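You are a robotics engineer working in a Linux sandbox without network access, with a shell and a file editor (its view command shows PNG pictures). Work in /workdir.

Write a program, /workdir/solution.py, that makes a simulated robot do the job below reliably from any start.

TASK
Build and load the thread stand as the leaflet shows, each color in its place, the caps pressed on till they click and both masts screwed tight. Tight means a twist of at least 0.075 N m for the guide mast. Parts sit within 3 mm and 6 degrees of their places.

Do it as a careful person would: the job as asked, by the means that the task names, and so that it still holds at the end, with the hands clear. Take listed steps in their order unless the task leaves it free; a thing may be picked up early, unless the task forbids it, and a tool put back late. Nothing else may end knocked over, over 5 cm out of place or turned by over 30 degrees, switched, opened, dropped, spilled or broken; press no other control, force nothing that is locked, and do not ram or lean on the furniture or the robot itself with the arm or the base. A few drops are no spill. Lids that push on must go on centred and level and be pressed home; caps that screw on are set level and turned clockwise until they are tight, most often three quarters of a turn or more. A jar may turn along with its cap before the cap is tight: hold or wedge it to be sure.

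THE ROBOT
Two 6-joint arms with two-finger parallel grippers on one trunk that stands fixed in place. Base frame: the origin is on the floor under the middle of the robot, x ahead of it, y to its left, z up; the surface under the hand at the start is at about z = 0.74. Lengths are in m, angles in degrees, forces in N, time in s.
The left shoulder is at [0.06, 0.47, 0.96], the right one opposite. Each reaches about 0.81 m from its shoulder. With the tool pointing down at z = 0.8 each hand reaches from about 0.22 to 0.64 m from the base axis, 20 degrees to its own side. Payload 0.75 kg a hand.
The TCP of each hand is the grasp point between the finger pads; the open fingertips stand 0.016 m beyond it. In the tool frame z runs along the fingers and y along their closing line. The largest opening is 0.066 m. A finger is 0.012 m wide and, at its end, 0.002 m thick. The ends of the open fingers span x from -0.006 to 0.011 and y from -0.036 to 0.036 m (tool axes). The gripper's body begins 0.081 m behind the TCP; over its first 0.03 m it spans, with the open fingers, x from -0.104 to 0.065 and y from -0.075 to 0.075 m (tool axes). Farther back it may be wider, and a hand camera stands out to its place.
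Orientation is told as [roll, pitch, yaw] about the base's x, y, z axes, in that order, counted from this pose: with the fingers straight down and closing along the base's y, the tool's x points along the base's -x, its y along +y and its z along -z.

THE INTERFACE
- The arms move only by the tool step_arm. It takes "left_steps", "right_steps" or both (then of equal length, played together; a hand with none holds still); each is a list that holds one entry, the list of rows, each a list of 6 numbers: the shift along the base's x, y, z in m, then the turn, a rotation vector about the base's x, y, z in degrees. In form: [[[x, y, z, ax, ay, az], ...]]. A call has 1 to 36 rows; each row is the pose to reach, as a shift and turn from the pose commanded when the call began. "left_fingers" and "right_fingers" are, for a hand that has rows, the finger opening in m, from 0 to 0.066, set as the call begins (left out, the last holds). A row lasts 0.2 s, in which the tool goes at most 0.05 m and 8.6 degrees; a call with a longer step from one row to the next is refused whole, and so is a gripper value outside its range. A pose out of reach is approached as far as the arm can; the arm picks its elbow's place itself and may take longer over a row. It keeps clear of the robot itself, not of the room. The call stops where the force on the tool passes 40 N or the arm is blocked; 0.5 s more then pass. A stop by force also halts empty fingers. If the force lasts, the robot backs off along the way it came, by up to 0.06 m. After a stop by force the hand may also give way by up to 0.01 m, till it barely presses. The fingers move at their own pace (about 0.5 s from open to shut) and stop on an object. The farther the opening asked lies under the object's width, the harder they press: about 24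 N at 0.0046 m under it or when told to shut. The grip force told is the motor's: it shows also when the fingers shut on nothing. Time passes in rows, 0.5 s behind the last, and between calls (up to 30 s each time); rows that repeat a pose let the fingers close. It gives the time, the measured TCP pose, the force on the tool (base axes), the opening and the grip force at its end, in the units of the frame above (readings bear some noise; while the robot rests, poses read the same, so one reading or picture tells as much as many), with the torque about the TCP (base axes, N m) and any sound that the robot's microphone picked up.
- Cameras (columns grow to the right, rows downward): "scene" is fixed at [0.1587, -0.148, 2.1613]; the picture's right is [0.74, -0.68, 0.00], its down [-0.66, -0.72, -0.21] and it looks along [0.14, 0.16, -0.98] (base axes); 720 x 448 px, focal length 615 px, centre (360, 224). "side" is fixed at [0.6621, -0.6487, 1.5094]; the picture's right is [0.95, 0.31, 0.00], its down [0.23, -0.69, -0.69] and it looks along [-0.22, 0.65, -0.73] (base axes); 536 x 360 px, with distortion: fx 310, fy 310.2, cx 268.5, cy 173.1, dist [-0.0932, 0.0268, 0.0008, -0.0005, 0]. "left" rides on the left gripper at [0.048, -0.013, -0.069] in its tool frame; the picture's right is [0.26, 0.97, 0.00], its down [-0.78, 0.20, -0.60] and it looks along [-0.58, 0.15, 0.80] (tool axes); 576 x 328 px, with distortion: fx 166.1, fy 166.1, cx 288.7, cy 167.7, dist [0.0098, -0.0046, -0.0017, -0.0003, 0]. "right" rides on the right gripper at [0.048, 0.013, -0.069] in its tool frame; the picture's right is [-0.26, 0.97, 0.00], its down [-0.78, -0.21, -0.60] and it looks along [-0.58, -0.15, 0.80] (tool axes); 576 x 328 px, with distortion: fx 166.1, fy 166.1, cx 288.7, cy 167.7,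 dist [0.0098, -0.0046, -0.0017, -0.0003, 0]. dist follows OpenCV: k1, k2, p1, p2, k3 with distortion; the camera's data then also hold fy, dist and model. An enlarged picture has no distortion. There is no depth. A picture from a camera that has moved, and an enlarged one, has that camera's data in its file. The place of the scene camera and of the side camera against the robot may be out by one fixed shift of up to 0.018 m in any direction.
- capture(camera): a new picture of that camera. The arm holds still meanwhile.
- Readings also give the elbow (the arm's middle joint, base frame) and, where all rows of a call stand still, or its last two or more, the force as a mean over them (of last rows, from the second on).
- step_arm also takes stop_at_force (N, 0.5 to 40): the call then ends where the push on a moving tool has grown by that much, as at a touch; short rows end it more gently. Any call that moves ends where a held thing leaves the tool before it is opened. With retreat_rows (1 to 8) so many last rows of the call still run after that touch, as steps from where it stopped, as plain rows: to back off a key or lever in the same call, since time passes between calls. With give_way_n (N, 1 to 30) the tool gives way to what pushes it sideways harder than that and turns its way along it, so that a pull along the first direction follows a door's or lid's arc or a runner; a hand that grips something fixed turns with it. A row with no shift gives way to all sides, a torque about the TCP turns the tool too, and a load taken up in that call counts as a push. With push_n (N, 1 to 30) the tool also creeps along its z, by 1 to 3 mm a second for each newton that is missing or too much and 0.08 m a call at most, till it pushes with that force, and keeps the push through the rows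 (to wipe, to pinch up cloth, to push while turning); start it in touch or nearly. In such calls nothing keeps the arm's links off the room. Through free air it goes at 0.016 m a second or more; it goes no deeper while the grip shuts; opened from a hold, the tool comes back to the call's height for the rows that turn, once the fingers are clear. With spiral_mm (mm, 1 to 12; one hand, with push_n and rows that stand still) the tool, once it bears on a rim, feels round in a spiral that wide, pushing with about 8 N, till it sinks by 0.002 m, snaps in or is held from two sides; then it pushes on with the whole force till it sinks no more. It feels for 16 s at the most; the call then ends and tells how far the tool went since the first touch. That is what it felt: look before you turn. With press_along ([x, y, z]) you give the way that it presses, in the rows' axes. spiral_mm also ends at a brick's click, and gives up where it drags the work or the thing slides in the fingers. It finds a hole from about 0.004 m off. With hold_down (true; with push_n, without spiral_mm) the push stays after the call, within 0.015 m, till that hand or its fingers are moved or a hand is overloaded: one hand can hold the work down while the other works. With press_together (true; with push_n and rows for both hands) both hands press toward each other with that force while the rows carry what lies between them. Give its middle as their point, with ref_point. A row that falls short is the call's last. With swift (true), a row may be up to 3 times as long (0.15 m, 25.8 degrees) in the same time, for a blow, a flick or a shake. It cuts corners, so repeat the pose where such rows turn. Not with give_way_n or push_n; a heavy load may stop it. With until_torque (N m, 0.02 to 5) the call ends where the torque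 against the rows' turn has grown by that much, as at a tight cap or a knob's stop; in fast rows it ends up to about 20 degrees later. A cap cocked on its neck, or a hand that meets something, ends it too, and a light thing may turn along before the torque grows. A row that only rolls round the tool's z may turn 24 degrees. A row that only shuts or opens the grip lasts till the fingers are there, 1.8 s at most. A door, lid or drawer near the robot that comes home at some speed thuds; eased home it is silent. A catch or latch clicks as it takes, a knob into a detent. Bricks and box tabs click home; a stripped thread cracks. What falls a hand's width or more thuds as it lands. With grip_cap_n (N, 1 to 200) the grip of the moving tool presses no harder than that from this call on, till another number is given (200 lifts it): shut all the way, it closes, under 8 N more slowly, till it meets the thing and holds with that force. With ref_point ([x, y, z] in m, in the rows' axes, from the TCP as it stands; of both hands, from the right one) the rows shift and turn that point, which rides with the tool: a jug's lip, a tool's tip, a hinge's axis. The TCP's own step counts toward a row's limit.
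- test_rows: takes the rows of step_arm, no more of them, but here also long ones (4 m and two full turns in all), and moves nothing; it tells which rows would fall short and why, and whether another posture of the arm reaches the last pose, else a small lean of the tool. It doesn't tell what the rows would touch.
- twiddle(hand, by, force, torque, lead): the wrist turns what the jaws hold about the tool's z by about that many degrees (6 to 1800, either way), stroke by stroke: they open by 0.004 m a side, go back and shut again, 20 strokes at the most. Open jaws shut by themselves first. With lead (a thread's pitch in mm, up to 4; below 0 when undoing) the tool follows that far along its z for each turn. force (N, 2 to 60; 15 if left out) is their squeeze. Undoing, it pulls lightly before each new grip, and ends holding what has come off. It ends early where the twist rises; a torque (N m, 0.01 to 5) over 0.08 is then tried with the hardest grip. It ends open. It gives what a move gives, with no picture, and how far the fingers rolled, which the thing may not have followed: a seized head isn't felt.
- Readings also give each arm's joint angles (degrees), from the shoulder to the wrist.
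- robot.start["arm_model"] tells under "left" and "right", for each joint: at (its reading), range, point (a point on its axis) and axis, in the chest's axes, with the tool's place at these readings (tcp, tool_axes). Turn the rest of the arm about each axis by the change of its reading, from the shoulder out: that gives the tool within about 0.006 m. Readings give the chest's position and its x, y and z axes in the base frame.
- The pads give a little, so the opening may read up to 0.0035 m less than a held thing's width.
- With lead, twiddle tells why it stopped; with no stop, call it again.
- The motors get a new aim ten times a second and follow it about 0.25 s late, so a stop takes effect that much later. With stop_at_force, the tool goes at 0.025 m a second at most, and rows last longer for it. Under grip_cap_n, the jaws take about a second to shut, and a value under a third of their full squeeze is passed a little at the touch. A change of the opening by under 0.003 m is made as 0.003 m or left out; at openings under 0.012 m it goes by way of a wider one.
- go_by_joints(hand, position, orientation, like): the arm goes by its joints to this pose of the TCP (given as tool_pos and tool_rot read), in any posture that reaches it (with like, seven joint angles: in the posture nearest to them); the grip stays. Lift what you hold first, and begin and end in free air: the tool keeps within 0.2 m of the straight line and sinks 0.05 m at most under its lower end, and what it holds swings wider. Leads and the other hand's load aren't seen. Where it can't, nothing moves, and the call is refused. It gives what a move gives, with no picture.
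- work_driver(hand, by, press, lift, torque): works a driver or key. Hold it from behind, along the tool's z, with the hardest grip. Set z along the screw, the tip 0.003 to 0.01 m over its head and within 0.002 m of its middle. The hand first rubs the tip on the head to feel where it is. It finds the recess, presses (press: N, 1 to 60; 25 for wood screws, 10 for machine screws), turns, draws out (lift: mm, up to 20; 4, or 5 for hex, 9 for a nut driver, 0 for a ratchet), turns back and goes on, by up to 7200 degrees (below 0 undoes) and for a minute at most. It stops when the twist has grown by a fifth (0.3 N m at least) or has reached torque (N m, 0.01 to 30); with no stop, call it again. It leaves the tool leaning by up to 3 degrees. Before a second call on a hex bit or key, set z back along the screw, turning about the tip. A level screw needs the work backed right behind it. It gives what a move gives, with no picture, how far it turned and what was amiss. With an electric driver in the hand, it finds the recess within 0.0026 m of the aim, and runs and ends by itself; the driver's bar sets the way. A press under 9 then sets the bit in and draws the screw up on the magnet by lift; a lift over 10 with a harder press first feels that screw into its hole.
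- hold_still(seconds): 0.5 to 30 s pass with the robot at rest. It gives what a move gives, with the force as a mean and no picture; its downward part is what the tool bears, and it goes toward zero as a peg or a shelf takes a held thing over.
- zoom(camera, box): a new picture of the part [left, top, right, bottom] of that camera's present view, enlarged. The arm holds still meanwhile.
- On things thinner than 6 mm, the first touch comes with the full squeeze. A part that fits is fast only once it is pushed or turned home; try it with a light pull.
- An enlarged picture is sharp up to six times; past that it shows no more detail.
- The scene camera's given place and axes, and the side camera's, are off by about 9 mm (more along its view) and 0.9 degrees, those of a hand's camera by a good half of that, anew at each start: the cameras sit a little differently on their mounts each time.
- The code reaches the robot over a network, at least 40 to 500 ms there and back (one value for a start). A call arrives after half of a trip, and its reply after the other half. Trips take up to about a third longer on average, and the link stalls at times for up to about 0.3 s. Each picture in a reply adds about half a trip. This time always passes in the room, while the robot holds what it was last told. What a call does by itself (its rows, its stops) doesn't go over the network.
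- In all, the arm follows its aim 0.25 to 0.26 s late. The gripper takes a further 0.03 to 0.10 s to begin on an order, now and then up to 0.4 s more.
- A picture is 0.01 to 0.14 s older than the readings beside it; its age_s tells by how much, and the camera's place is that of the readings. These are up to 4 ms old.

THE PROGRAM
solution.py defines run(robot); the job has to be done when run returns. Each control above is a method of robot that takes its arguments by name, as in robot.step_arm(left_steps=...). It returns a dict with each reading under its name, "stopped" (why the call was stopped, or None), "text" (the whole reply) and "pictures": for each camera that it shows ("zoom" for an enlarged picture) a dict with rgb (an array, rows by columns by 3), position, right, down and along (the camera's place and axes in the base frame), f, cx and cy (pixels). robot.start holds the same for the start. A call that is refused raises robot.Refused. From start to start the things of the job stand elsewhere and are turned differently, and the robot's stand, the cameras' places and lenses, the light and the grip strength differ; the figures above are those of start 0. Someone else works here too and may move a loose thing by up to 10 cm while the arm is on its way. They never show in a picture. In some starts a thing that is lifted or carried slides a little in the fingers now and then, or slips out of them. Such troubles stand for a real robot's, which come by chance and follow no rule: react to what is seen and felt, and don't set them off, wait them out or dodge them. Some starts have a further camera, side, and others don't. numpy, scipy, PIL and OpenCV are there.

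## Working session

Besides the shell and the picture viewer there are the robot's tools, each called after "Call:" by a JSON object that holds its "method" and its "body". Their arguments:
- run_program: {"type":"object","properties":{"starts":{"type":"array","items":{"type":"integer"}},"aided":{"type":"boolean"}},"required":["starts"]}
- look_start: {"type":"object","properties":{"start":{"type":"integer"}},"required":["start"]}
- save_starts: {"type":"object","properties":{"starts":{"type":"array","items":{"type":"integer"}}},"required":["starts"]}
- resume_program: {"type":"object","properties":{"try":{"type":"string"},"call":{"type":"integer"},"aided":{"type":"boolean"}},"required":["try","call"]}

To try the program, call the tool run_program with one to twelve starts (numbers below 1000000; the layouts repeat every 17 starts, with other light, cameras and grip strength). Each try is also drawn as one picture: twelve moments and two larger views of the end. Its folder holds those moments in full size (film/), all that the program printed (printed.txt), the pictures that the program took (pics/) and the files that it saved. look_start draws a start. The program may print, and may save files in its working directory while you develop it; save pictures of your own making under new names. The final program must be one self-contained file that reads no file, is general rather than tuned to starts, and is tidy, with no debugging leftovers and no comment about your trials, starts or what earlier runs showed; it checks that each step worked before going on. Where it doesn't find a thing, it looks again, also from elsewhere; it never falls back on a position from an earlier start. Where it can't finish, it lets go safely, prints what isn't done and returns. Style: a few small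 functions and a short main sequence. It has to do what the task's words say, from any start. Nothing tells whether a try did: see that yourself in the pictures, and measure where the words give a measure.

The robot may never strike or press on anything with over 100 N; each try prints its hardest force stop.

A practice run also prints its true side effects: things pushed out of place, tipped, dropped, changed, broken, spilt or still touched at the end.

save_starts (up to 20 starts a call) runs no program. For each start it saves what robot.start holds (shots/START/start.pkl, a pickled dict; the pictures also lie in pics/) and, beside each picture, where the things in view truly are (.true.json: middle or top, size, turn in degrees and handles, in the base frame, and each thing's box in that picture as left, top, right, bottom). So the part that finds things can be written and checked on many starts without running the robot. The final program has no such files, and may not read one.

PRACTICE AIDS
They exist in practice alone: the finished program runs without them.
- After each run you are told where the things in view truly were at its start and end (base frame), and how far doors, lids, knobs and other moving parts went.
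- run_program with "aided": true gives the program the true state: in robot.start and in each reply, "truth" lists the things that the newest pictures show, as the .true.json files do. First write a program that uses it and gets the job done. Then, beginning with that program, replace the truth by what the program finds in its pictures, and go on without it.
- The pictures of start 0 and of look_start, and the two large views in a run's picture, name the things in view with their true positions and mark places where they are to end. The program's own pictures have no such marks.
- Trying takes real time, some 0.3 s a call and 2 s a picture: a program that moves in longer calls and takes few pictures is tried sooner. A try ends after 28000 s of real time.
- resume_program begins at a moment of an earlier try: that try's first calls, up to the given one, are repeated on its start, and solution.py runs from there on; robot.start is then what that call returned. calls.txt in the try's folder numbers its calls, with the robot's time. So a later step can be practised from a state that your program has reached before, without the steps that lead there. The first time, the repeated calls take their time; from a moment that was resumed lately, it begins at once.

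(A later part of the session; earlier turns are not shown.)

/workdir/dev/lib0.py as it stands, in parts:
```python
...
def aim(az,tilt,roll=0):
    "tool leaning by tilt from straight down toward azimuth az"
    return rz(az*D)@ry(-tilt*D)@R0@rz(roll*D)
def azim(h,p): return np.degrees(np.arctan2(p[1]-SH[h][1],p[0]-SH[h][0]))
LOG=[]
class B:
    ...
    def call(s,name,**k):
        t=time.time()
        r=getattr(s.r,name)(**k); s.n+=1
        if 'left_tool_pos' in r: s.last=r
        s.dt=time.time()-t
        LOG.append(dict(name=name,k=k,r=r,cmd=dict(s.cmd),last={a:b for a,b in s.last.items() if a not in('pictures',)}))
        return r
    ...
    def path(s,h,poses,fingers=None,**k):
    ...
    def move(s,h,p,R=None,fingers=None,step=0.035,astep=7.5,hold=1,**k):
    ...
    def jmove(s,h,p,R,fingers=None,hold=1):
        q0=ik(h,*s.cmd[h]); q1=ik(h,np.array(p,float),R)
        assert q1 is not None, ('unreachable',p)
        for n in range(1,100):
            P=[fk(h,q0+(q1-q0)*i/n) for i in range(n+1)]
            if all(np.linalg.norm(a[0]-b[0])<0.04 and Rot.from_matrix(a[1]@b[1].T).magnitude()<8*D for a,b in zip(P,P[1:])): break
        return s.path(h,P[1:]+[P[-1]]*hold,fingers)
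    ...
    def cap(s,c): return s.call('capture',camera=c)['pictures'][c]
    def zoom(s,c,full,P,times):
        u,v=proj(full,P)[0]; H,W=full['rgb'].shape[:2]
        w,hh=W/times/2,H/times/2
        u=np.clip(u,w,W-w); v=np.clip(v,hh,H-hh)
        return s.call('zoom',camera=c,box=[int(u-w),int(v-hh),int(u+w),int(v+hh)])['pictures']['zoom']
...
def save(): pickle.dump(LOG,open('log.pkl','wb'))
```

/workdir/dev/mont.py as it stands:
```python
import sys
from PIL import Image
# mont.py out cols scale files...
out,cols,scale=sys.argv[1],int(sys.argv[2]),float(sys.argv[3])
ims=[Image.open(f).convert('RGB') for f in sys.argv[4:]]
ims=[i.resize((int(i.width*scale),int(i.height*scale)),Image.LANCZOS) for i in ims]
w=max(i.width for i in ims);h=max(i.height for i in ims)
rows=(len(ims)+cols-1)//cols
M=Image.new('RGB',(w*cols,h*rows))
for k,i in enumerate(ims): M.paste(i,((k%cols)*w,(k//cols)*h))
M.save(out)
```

```bash
cd /workdir; d=runs/004_start2; head -3 $d/printed.txt; ls $d/pics | grep png | head -24 | tr '\n' ' '; ls -la $d/log.pkl; df -h /workdir | tail -1; python3 dev/mont.py /tmp/a.png 2 1 $(ls $d/pics/*zoom.png | head -6); python3 dev/mont.py /tmp/b.png 2 1 $(ls $d/pics/*zoom.png | head -12 | tail -6)
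```

```text
[-5.053e+01  9.510e+00  7.966e+01  1.000e-02  9.147e+01 -5.053e+01] [-50.5   9.6  79.5  -0.   91.5 -50.5]
[51.44 14.23 80.17 -0.   86.23 51.34] [51.4 14.3 80.1  0.  86.3 51.3]
 #16 t 14.4 [0.4201, 0.1016, 0.9173] [-3.4, -3.3, 9.4] F [-6.2, 7.3, 0.0] T [0.19, 0.19, -0.01] w 0.066 0.1 None
000_left.png 000_right.png 000_scene.png 000_side.png 004_scene.png 005_zoom.png 006_zoom.png 007_zoom.png 008_zoom.png 009_zoom.png 010_zoom.png 011_zoom.png 012_zoom.png 013_zoom.png 014_zoom.png 015_zoom.png 016_zoom.png 019_left.png 020_zoom.png 022_left.png 023_zoom.png 026_left.png 027_zoom.png 029_left.png -rw-r--r-- 1 agent agent 67446447 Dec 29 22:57 runs/004_start2/log.pkl
/dev/vda        252G  1.6G   80G   2% /
```

View /tmp/a.png

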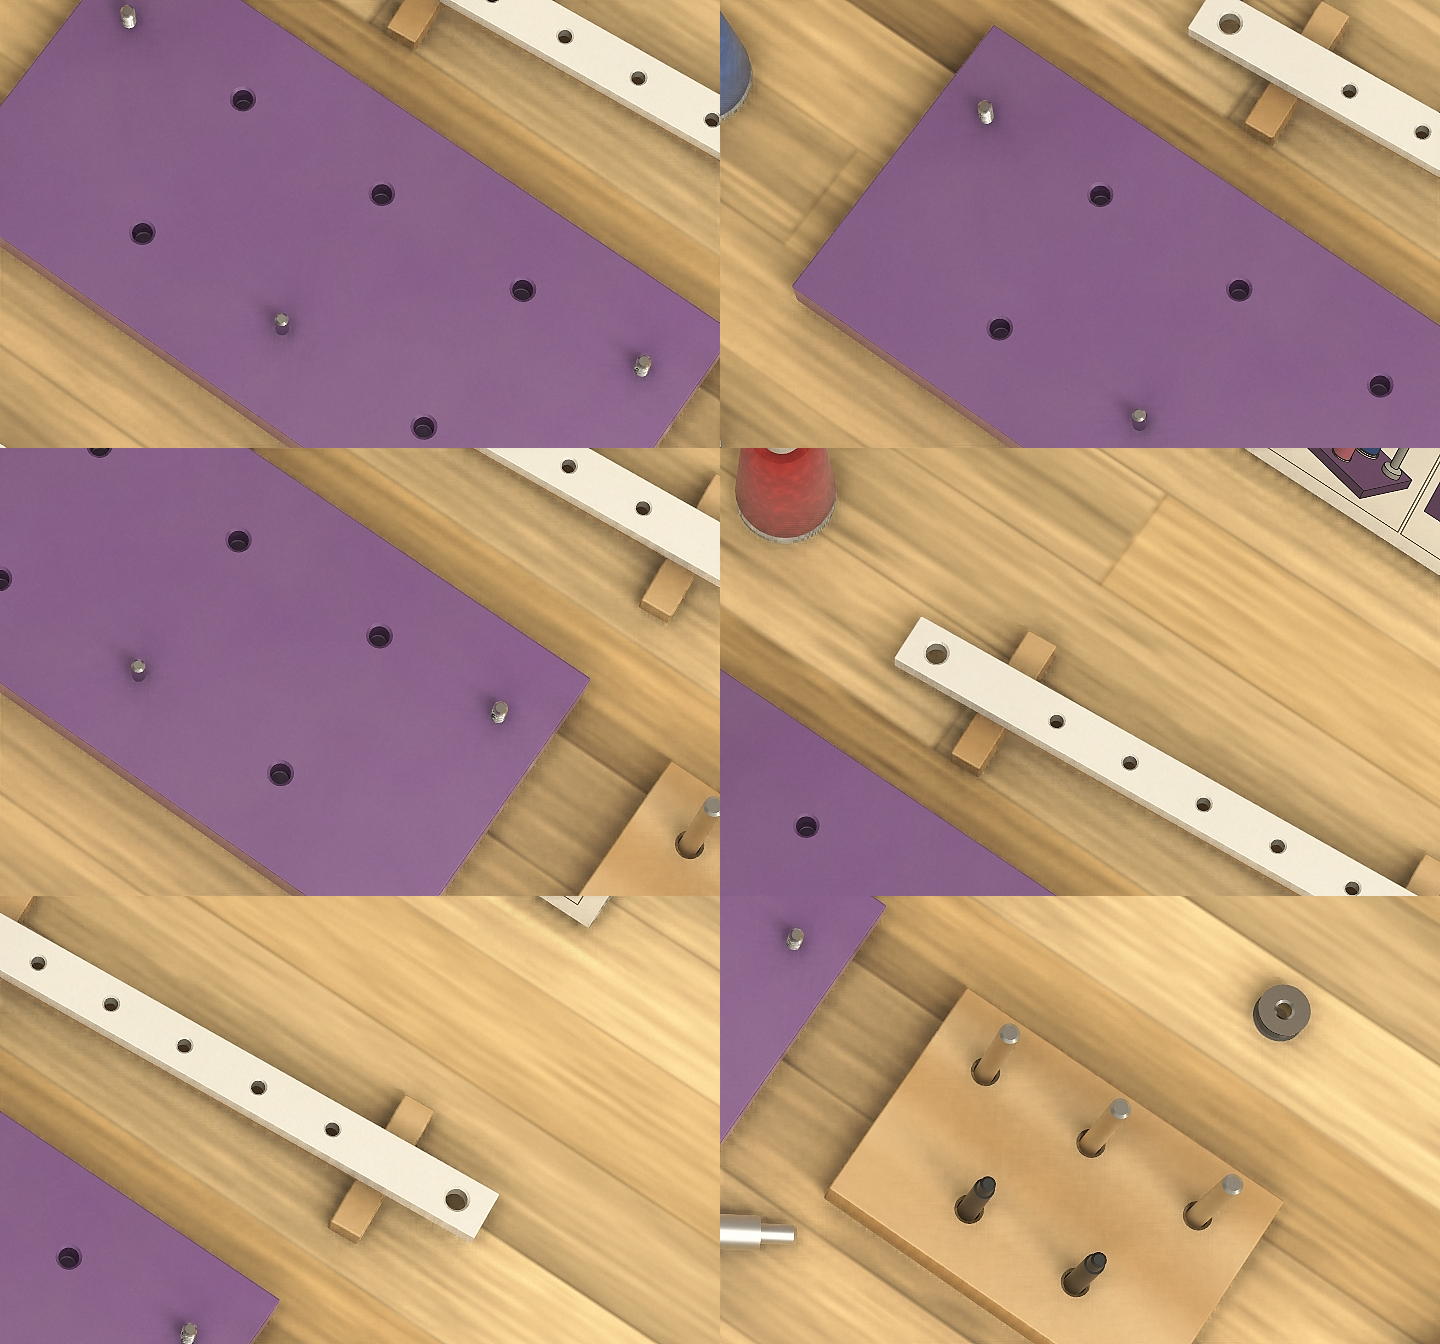

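View /tmp/b.png

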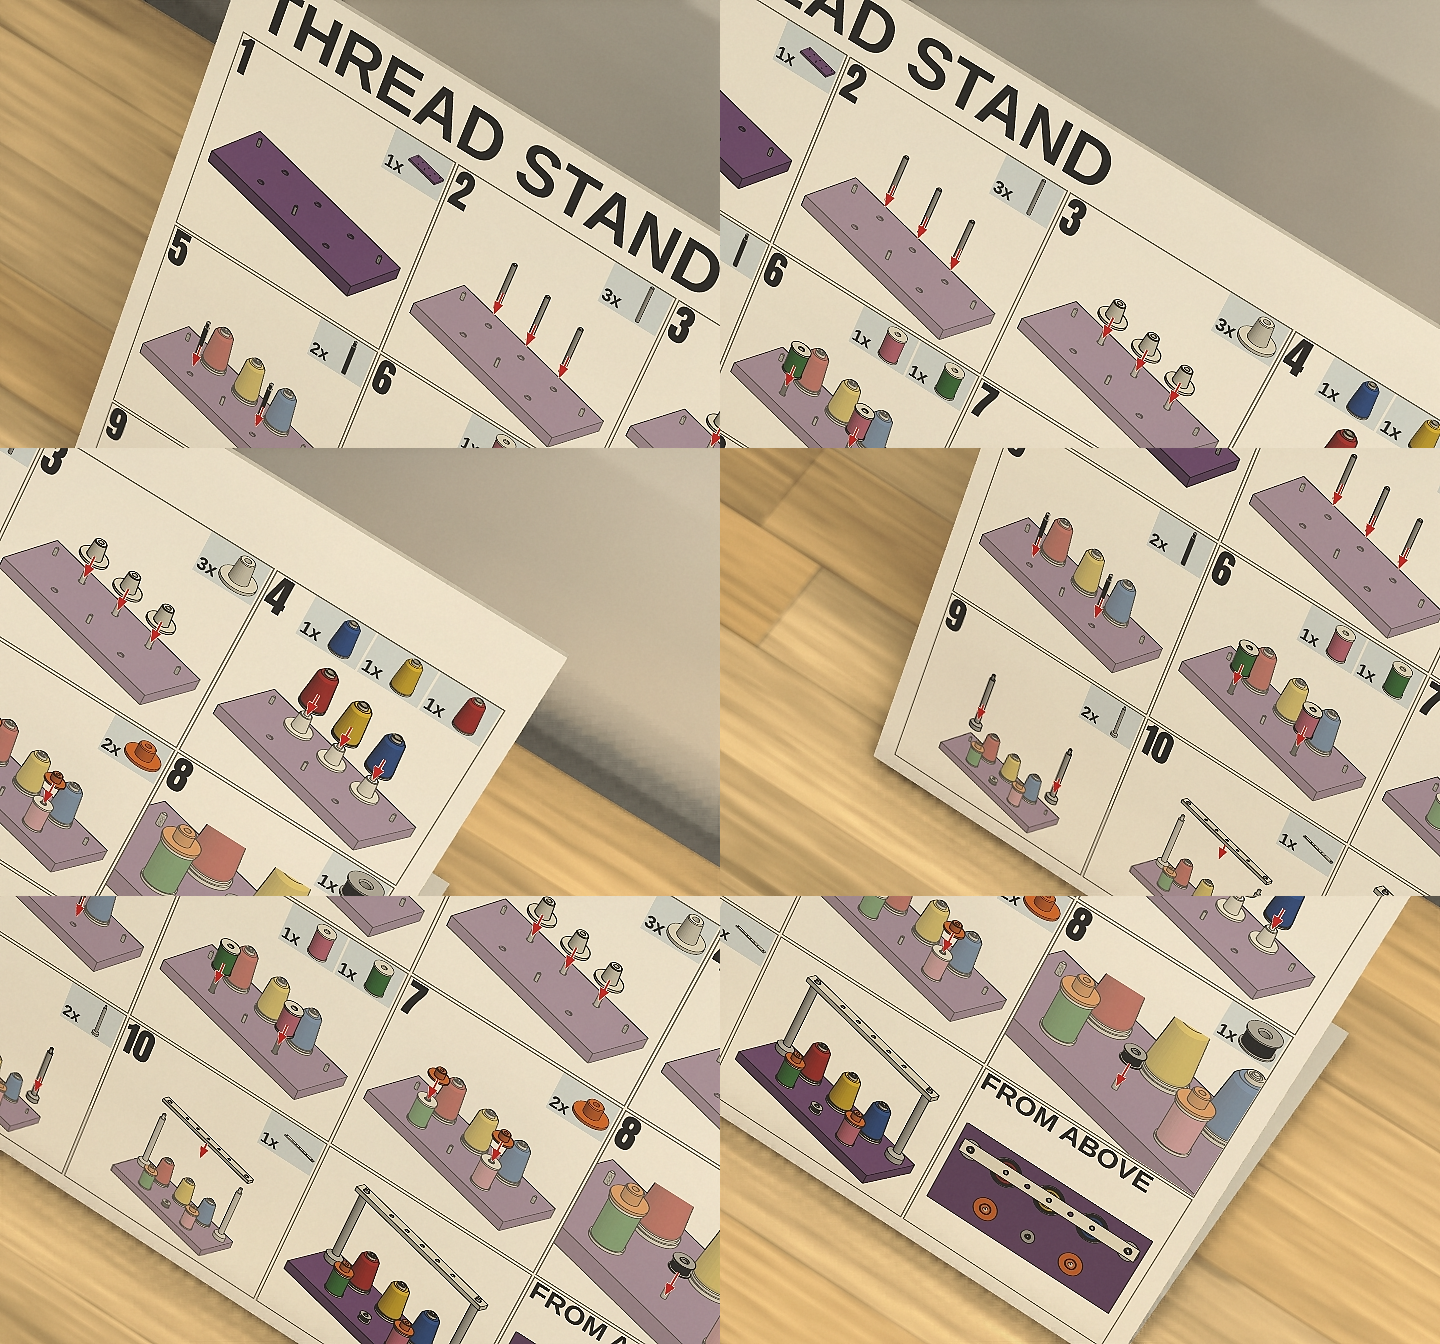

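```bash
cd /workdir; cat > /tmp/m.py <<'EOF'
import sys; sys.path.insert(0,'dev')
from lib0 import *
L=pickle.load(open('runs/004_start2/log.pkl','rb'))
pics=[list(e['r']['pictures'].values())[0] for e in L if e['name'] in('zoom','capture')]
def back(p,uv,z):
    d=p['along']+p['right']*(uv[0]-p['cx'])/p['f']+p['down']*(uv[1]-p['cy'])/p['f']
    return p['position']+d*(z-p['position'][2])/d[2]
for z in [.76]:
  for k,pts in [(1,[(243,99),(381,194),(523,290),(143,233),(424,427),(282,327),(128,21),(642,370)]),(2,[(274,26),(73,286),(380,195),(519,290),(660,385),(280,328)]),(3,[(589,232),(238,93),(379,189),(281,326)]),(4,[(216,205),(337,273),(410,314),(483,356),(557,398),(632,440),(202,170),(176,212)]),(5,[(456,303),(332,233),(498,299),(473,342)]),(6,[(247,94),(563,305),(106,299),(266,175),(371,247),(478,319),(249,313),(356,385)])]:
    for uv in pts: print(k,uv,np.round((back(pics[k],uv,z)-[.465,.05,0])*1000,1)[:2])
EOF
python3 /tmp/m.py; d=runs/004_start2;  python3 dev/mont.py /tmp/a.png 2 1 $(ls $d/pics/*.png | sed -n '18,23p')
```

```text
1 (243, 99) [15.  72.7]
1 (381, 194) [15.8  2.9]
1 (523, 290) [ 17.2 -67.4]
1 (143, 233) [-55.   71.1]
1 (424, 427) [-52.5 -68.5]
1 (282, 327) [-53.1   2. ]
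1 (128, 21) [ 13.9 131.3]
1 (642, 370) [  18.5 -125.4]
2 (274, 26) [ 47.7 152.6]
2 (73, 286) [-90.8 150.3]
2 (380, 195) [14.7 72.7]
2 (519, 290) [15.7  2.6]
2 (660, 385) [ 17.2 -67.1]
2 (280, 328) [-54.9  71.4]
3 (589, 232) [  52.5 -146.1]
3 (238, 93) [15.6  2.7]
3 (379, 189) [ 16.8 -67.3]
3 (281, 326) [-52.7 -68.8]
4 (216, 205) [107.   74.4]
4 (337, 273) [112.5  16.5]
4 (410, 314) [115.8 -18.1]
4 (483, 356) [118.7 -52.8]
4 (557, 398) [121.9 -87.5]
4 (632, 440) [ 125.3 -122.4]
4 (202, 170) [116.   88.3]
4 (176, 212) [94.6 86. ]
5 (456, 303) [ 130.6 -179.9]
5 (332, 233) [ 125.2 -122.3]
5 (498, 299) [ 142.1 -192.7]
5 (473, 342) [ 121.  -194.6]
6 (247, 94) [  43.8 -192.2]
6 (563, 305) [  47.2 -340.8]
6 (106, 299) [ -57.7 -194.1]
6 (266, 175) [  20.9 -216.9]
6 (371, 247) [  21.6 -266.8]
6 (478, 319) [  22.7 -316.8]
6 (249, 313) [ -28.9 -242.8]
6 (356, 385) [ -27.5 -292.6]
```

View /tmp/a.png

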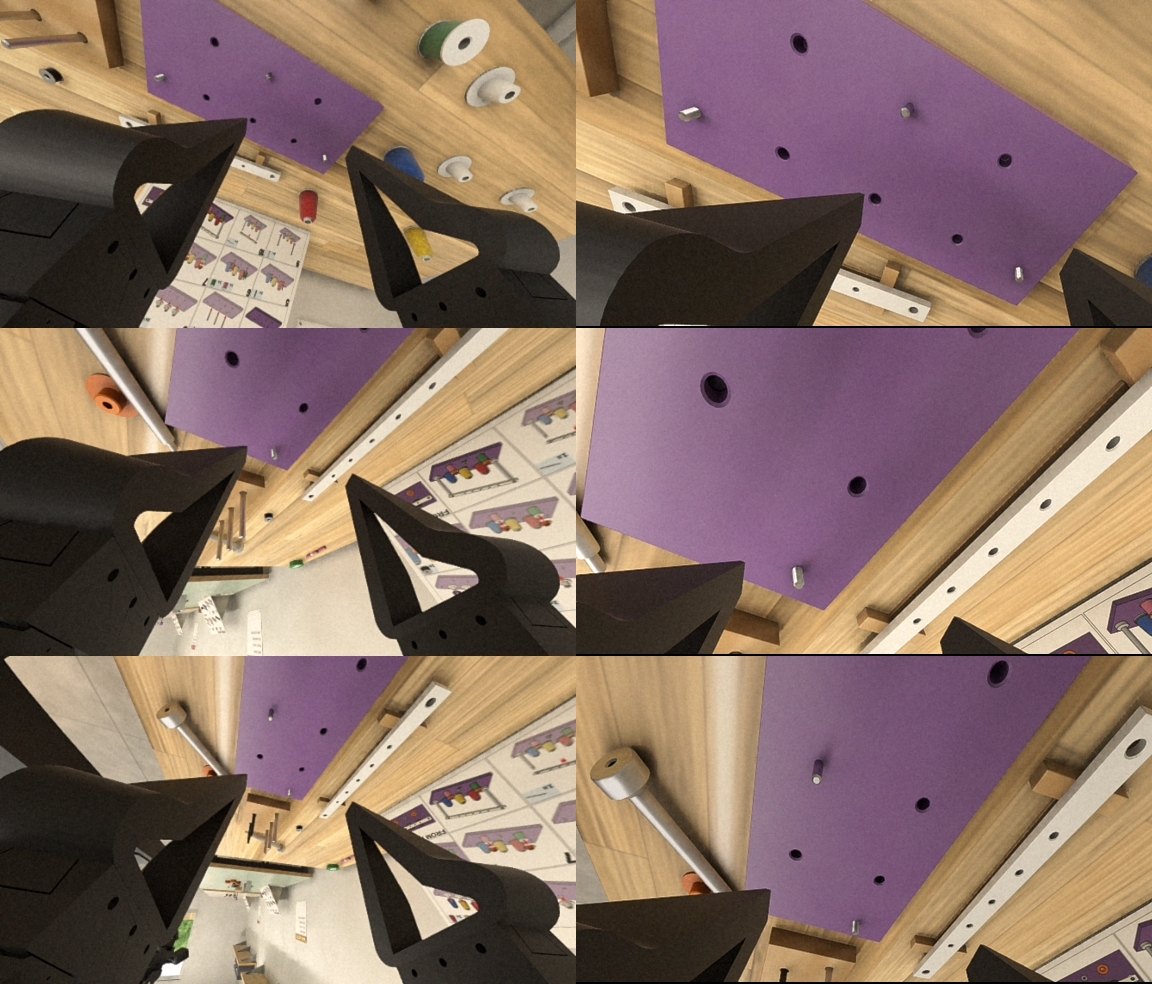

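```bash
cd /workdir; cat dev/lib0.py > solution.py; cat >> solution.py <<'EOF'
def run(robot):
    b=B(robot)
    b.jmove('right',[0.25,-0.6,1.0],aim(-35,0)); b.jmove('left',[0.25,0.6,1.0],aim(35,0))
    sc=b.cap('scene'); sd=b.cap('side')
    def back(p,uv,z):
        d=p['along']+p['right']*(uv[0]-p['cx'])/p['f']+p['down']*(uv[1]-p['cy'])/p['f']
        return p['position']+d*(z-p['position'][2])/d[2]
    print(b.call('zoom',camera='left',box=[0,0,576,328])['text'])
    for P in [back(sc,(522,317),.75),back(sc,(440,354),.75),back(sc,(365,298),.75)]:
        P=P+[.016,-.003,0]; print(P)
        b.zoom('scene',sc,P,6); b.zoom('side',sd,P,6)
    m=back(sc,(550,303),.75)+[.016,-.003,0]; m2=back(sc,(492,333),.75)+[.016,-.003,0]; cp=back(sc,(440,354),.75)+[.016,-.003,0]
    def look(h,P,tilt,dist,times,daz=0):
        P=np.array(P); R=aim(azim(h,P)+daz,tilt)
        p=P-R@[.012,0,dist]
        b.jmove(h,p+[0,0,.08],R); b.move(h,p,R,hold=2); pic=b.cap(h)
        b.zoom(h,pic,P,2.5); b.zoom(h,pic,P,times); print(h,P,b.n,len(LOG))
        b.move(h,p+[0,0,.10],R)
    for P,d,t in [([.407,.547,.756],.07,4),([.592,.506,.775],.08,3),([.305,.106,.765],.07,3.5)]:
        look('left',P,50,d,t); look('left',np.array(P)+[0,0,P[2]-.74],0,.04,5)
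    look('left',[.5,.178,.77],50,.05,6); look('left',[.43,.12,.76],0,.05,6); look('left',[.43,.05,.77],50,.05,6)
    look('left',[.59,.12,.76],30,.05,6)
    b.jmove('left',[0.25,0.6,1.0],aim(35,0))
    look('right',[.45,-.245,.81],50,.05,5); look('right',[.5,-.27,.82],50,.06,5)
    look('right',[.594,-.255,.746],45,.06,6); look('right',cp,50,.07,6); look('right',cp,0,.05,6)
    look('right',m,40,.07,5,-40); look('right',m2,10,.07,5)
    save()
EOF
```

```text
(no output)
```

Call:
{"method": "run_program", "body": {"starts": [2]}}

```text
start 2: the program ran to its end; ended at 136 s after 116 calls; force stops 0; side effects: none; picture: runs/005_start2/film.png
truly, at the start (base frame, m): thread stand base middle [0.465, 0.05, 0.759], turned -90.0 degrees; cone pin middle [0.5, -0.17, 0.791], turned -90.0 degrees; cone seat middle [0.321, 0.301, 0.756], turned 116.0 degrees; thread cone middle [0.62, 0.218, 0.775], turned -53.0 degrees; cone pin middle [0.5, -0.22, 0.791], turned -90.0 degrees; cone seat middle [0.418, 0.387, 0.756], turned 137.0 degrees; thread cone middle [0.592, 0.506, 0.775], turned -158.0 degrees; cone pin middle [0.5, -0.27, 0.791], turned -90.0 degrees; cone seat middle [0.407, 0.547, 0.756], turned -123.0 degrees; thread cone middle [0.45, 0.292, 0.775], turned -114.0 degrees; spool pin middle [0.45, -0.195, 0.784], turned -90.0 degrees; thread reel middle [0.318, 0.201, 0.765], turned 161.0 degrees; spool pin middle [0.45, -0.245, 0.784], turned -90.0 degrees; thread reel middle [0.305, 0.106, 0.765], turned 148.0 degrees; wound bobbin middle [0.594, -0.255, 0.746], turned -88.0 degrees; thread guide middle [0.602, -0.007, 0.756], turned -86.0 degrees
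truly, at the end (base frame, m): thread stand base middle [0.465, 0.05, 0.759], turned -90.0 degrees; cone pin middle [0.495, -0.172, 0.791], turned -88.0 degrees; cone seat middle [0.321, 0.301, 0.756], turned 116.0 degrees; thread cone middle [0.62, 0.218, 0.775], turned -53.0 degrees; cone pin middle [0.497, -0.222, 0.791], turned -88.0 degrees; cone seat middle [0.418, 0.387, 0.756], turned 137.0 degrees; thread cone middle [0.592, 0.506, 0.775], turned -158.0 degrees; cone pin middle [0.499, -0.268, 0.791], turned -94.0 degrees; cone seat middle [0.407, 0.547, 0.756], turned -123.0 degrees; thread cone middle [0.45, 0.292, 0.775], turned -114.0 degrees; spool pin middle [0.446, -0.199, 0.784], turned -88.0 degrees; thread reel middle [0.318, 0.201, 0.765], turned 161.0 degrees; spool pin middle [0.448, -0.249, 0.784], turned -88.0 degrees; thread reel middle [0.305, 0.106, 0.765], turned 148.0 degrees; wound bobbin middle [0.594, -0.255, 0.746], turned -88.0 degrees; thread guide middle [0.602, -0.007, 0.756], turned -86.0 degrees
0.95 times; it has an f, cx and cy of its own
[ 0.52982567 -0.38478681  0.75      ]
[ 0.34507284 -0.27766018  0.75      ]
[ 0.34736893 -0.06106835  0.75      ]
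left [0.407 0.547 0.756] 16 16
left [0.407 0.547 0.772] 22 22
left [0.592 0.506 0.775] 28 28
left [0.592 0.506 0.81 ] 34 34
left [0.305 0.106 0.765] 41 41
left [0.305 0.106 0.79 ] 48 48
left [0.5   0.178 0.77 ] 54 54
left [0.43 0.12 0.76] 60 60
left [0.43 0.05 0.77] 66 66
left [0.59 0.12 0.76] 72 72
right [ 0.45  -0.245  0.81 ] 79 79
right [ 0.5  -0.27  0.82] 85 85
right [ 0.594 -0.255  0.746] 91 91
right [ 0.34507284 -0.27766018  0.75      ] 97 97
right [ 0.34507284 -0.27766018  0.75      ] 103 103
right [ 0.59710068 -0.42048981  0.75      ] 109 109
right [ 0.45673477 -0.34828804  0.75      ] 115 115
```

```bash
cd /workdir; d=$(ls -d runs/* | tail -1); echo $d; ls $d/pics | grep zoom.png | tr '\n' ' '; Z=($(ls $d/pics/*zoom.png)); python3 dev/mont.py /tmp/a.png 3 1 ${Z[8]} ${Z[10]} ${Z[12]} ${Z[14]} ${Z[16]} ${Z[18]} ${Z[20]} ${Z[22]} ${Z[24]} ${Z[26]} ${Z[28]} ${Z[30]};  python3 dev/mont.py /tmp/b.png 3 1 ${Z[32]} ${Z[34]} ${Z[36]} ${Z[38]} ${Z[40]} ${Z[2]} ${Z[4]} ${Z[6]} ${Z[1]}
```

```text
runs/005_start2
006_zoom.png 007_zoom.png 008_zoom.png 009_zoom.png 010_zoom.png 011_zoom.png 012_zoom.png 017_zoom.png 018_zoom.png 024_zoom.png 025_zoom.png 031_zoom.png 032_zoom.png 038_zoom.png 039_zoom.png 046_zoom.png 047_zoom.png 054_zoom.png 055_zoom.png 061_zoom.png 062_zoom.png 068_zoom.png 069_zoom.png 075_zoom.png 076_zoom.png 082_zoom.png 083_zoom.png 091_zoom.png 092_zoom.png 098_zoom.png 099_zoom.png 104_zoom.png 105_zoom.png 111_zoom.png 112_zoom.png 118_zoom.png 119_zoom.png 125_zoom.png 126_zoom.png 132_zoom.png 133_zoom.png 
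```

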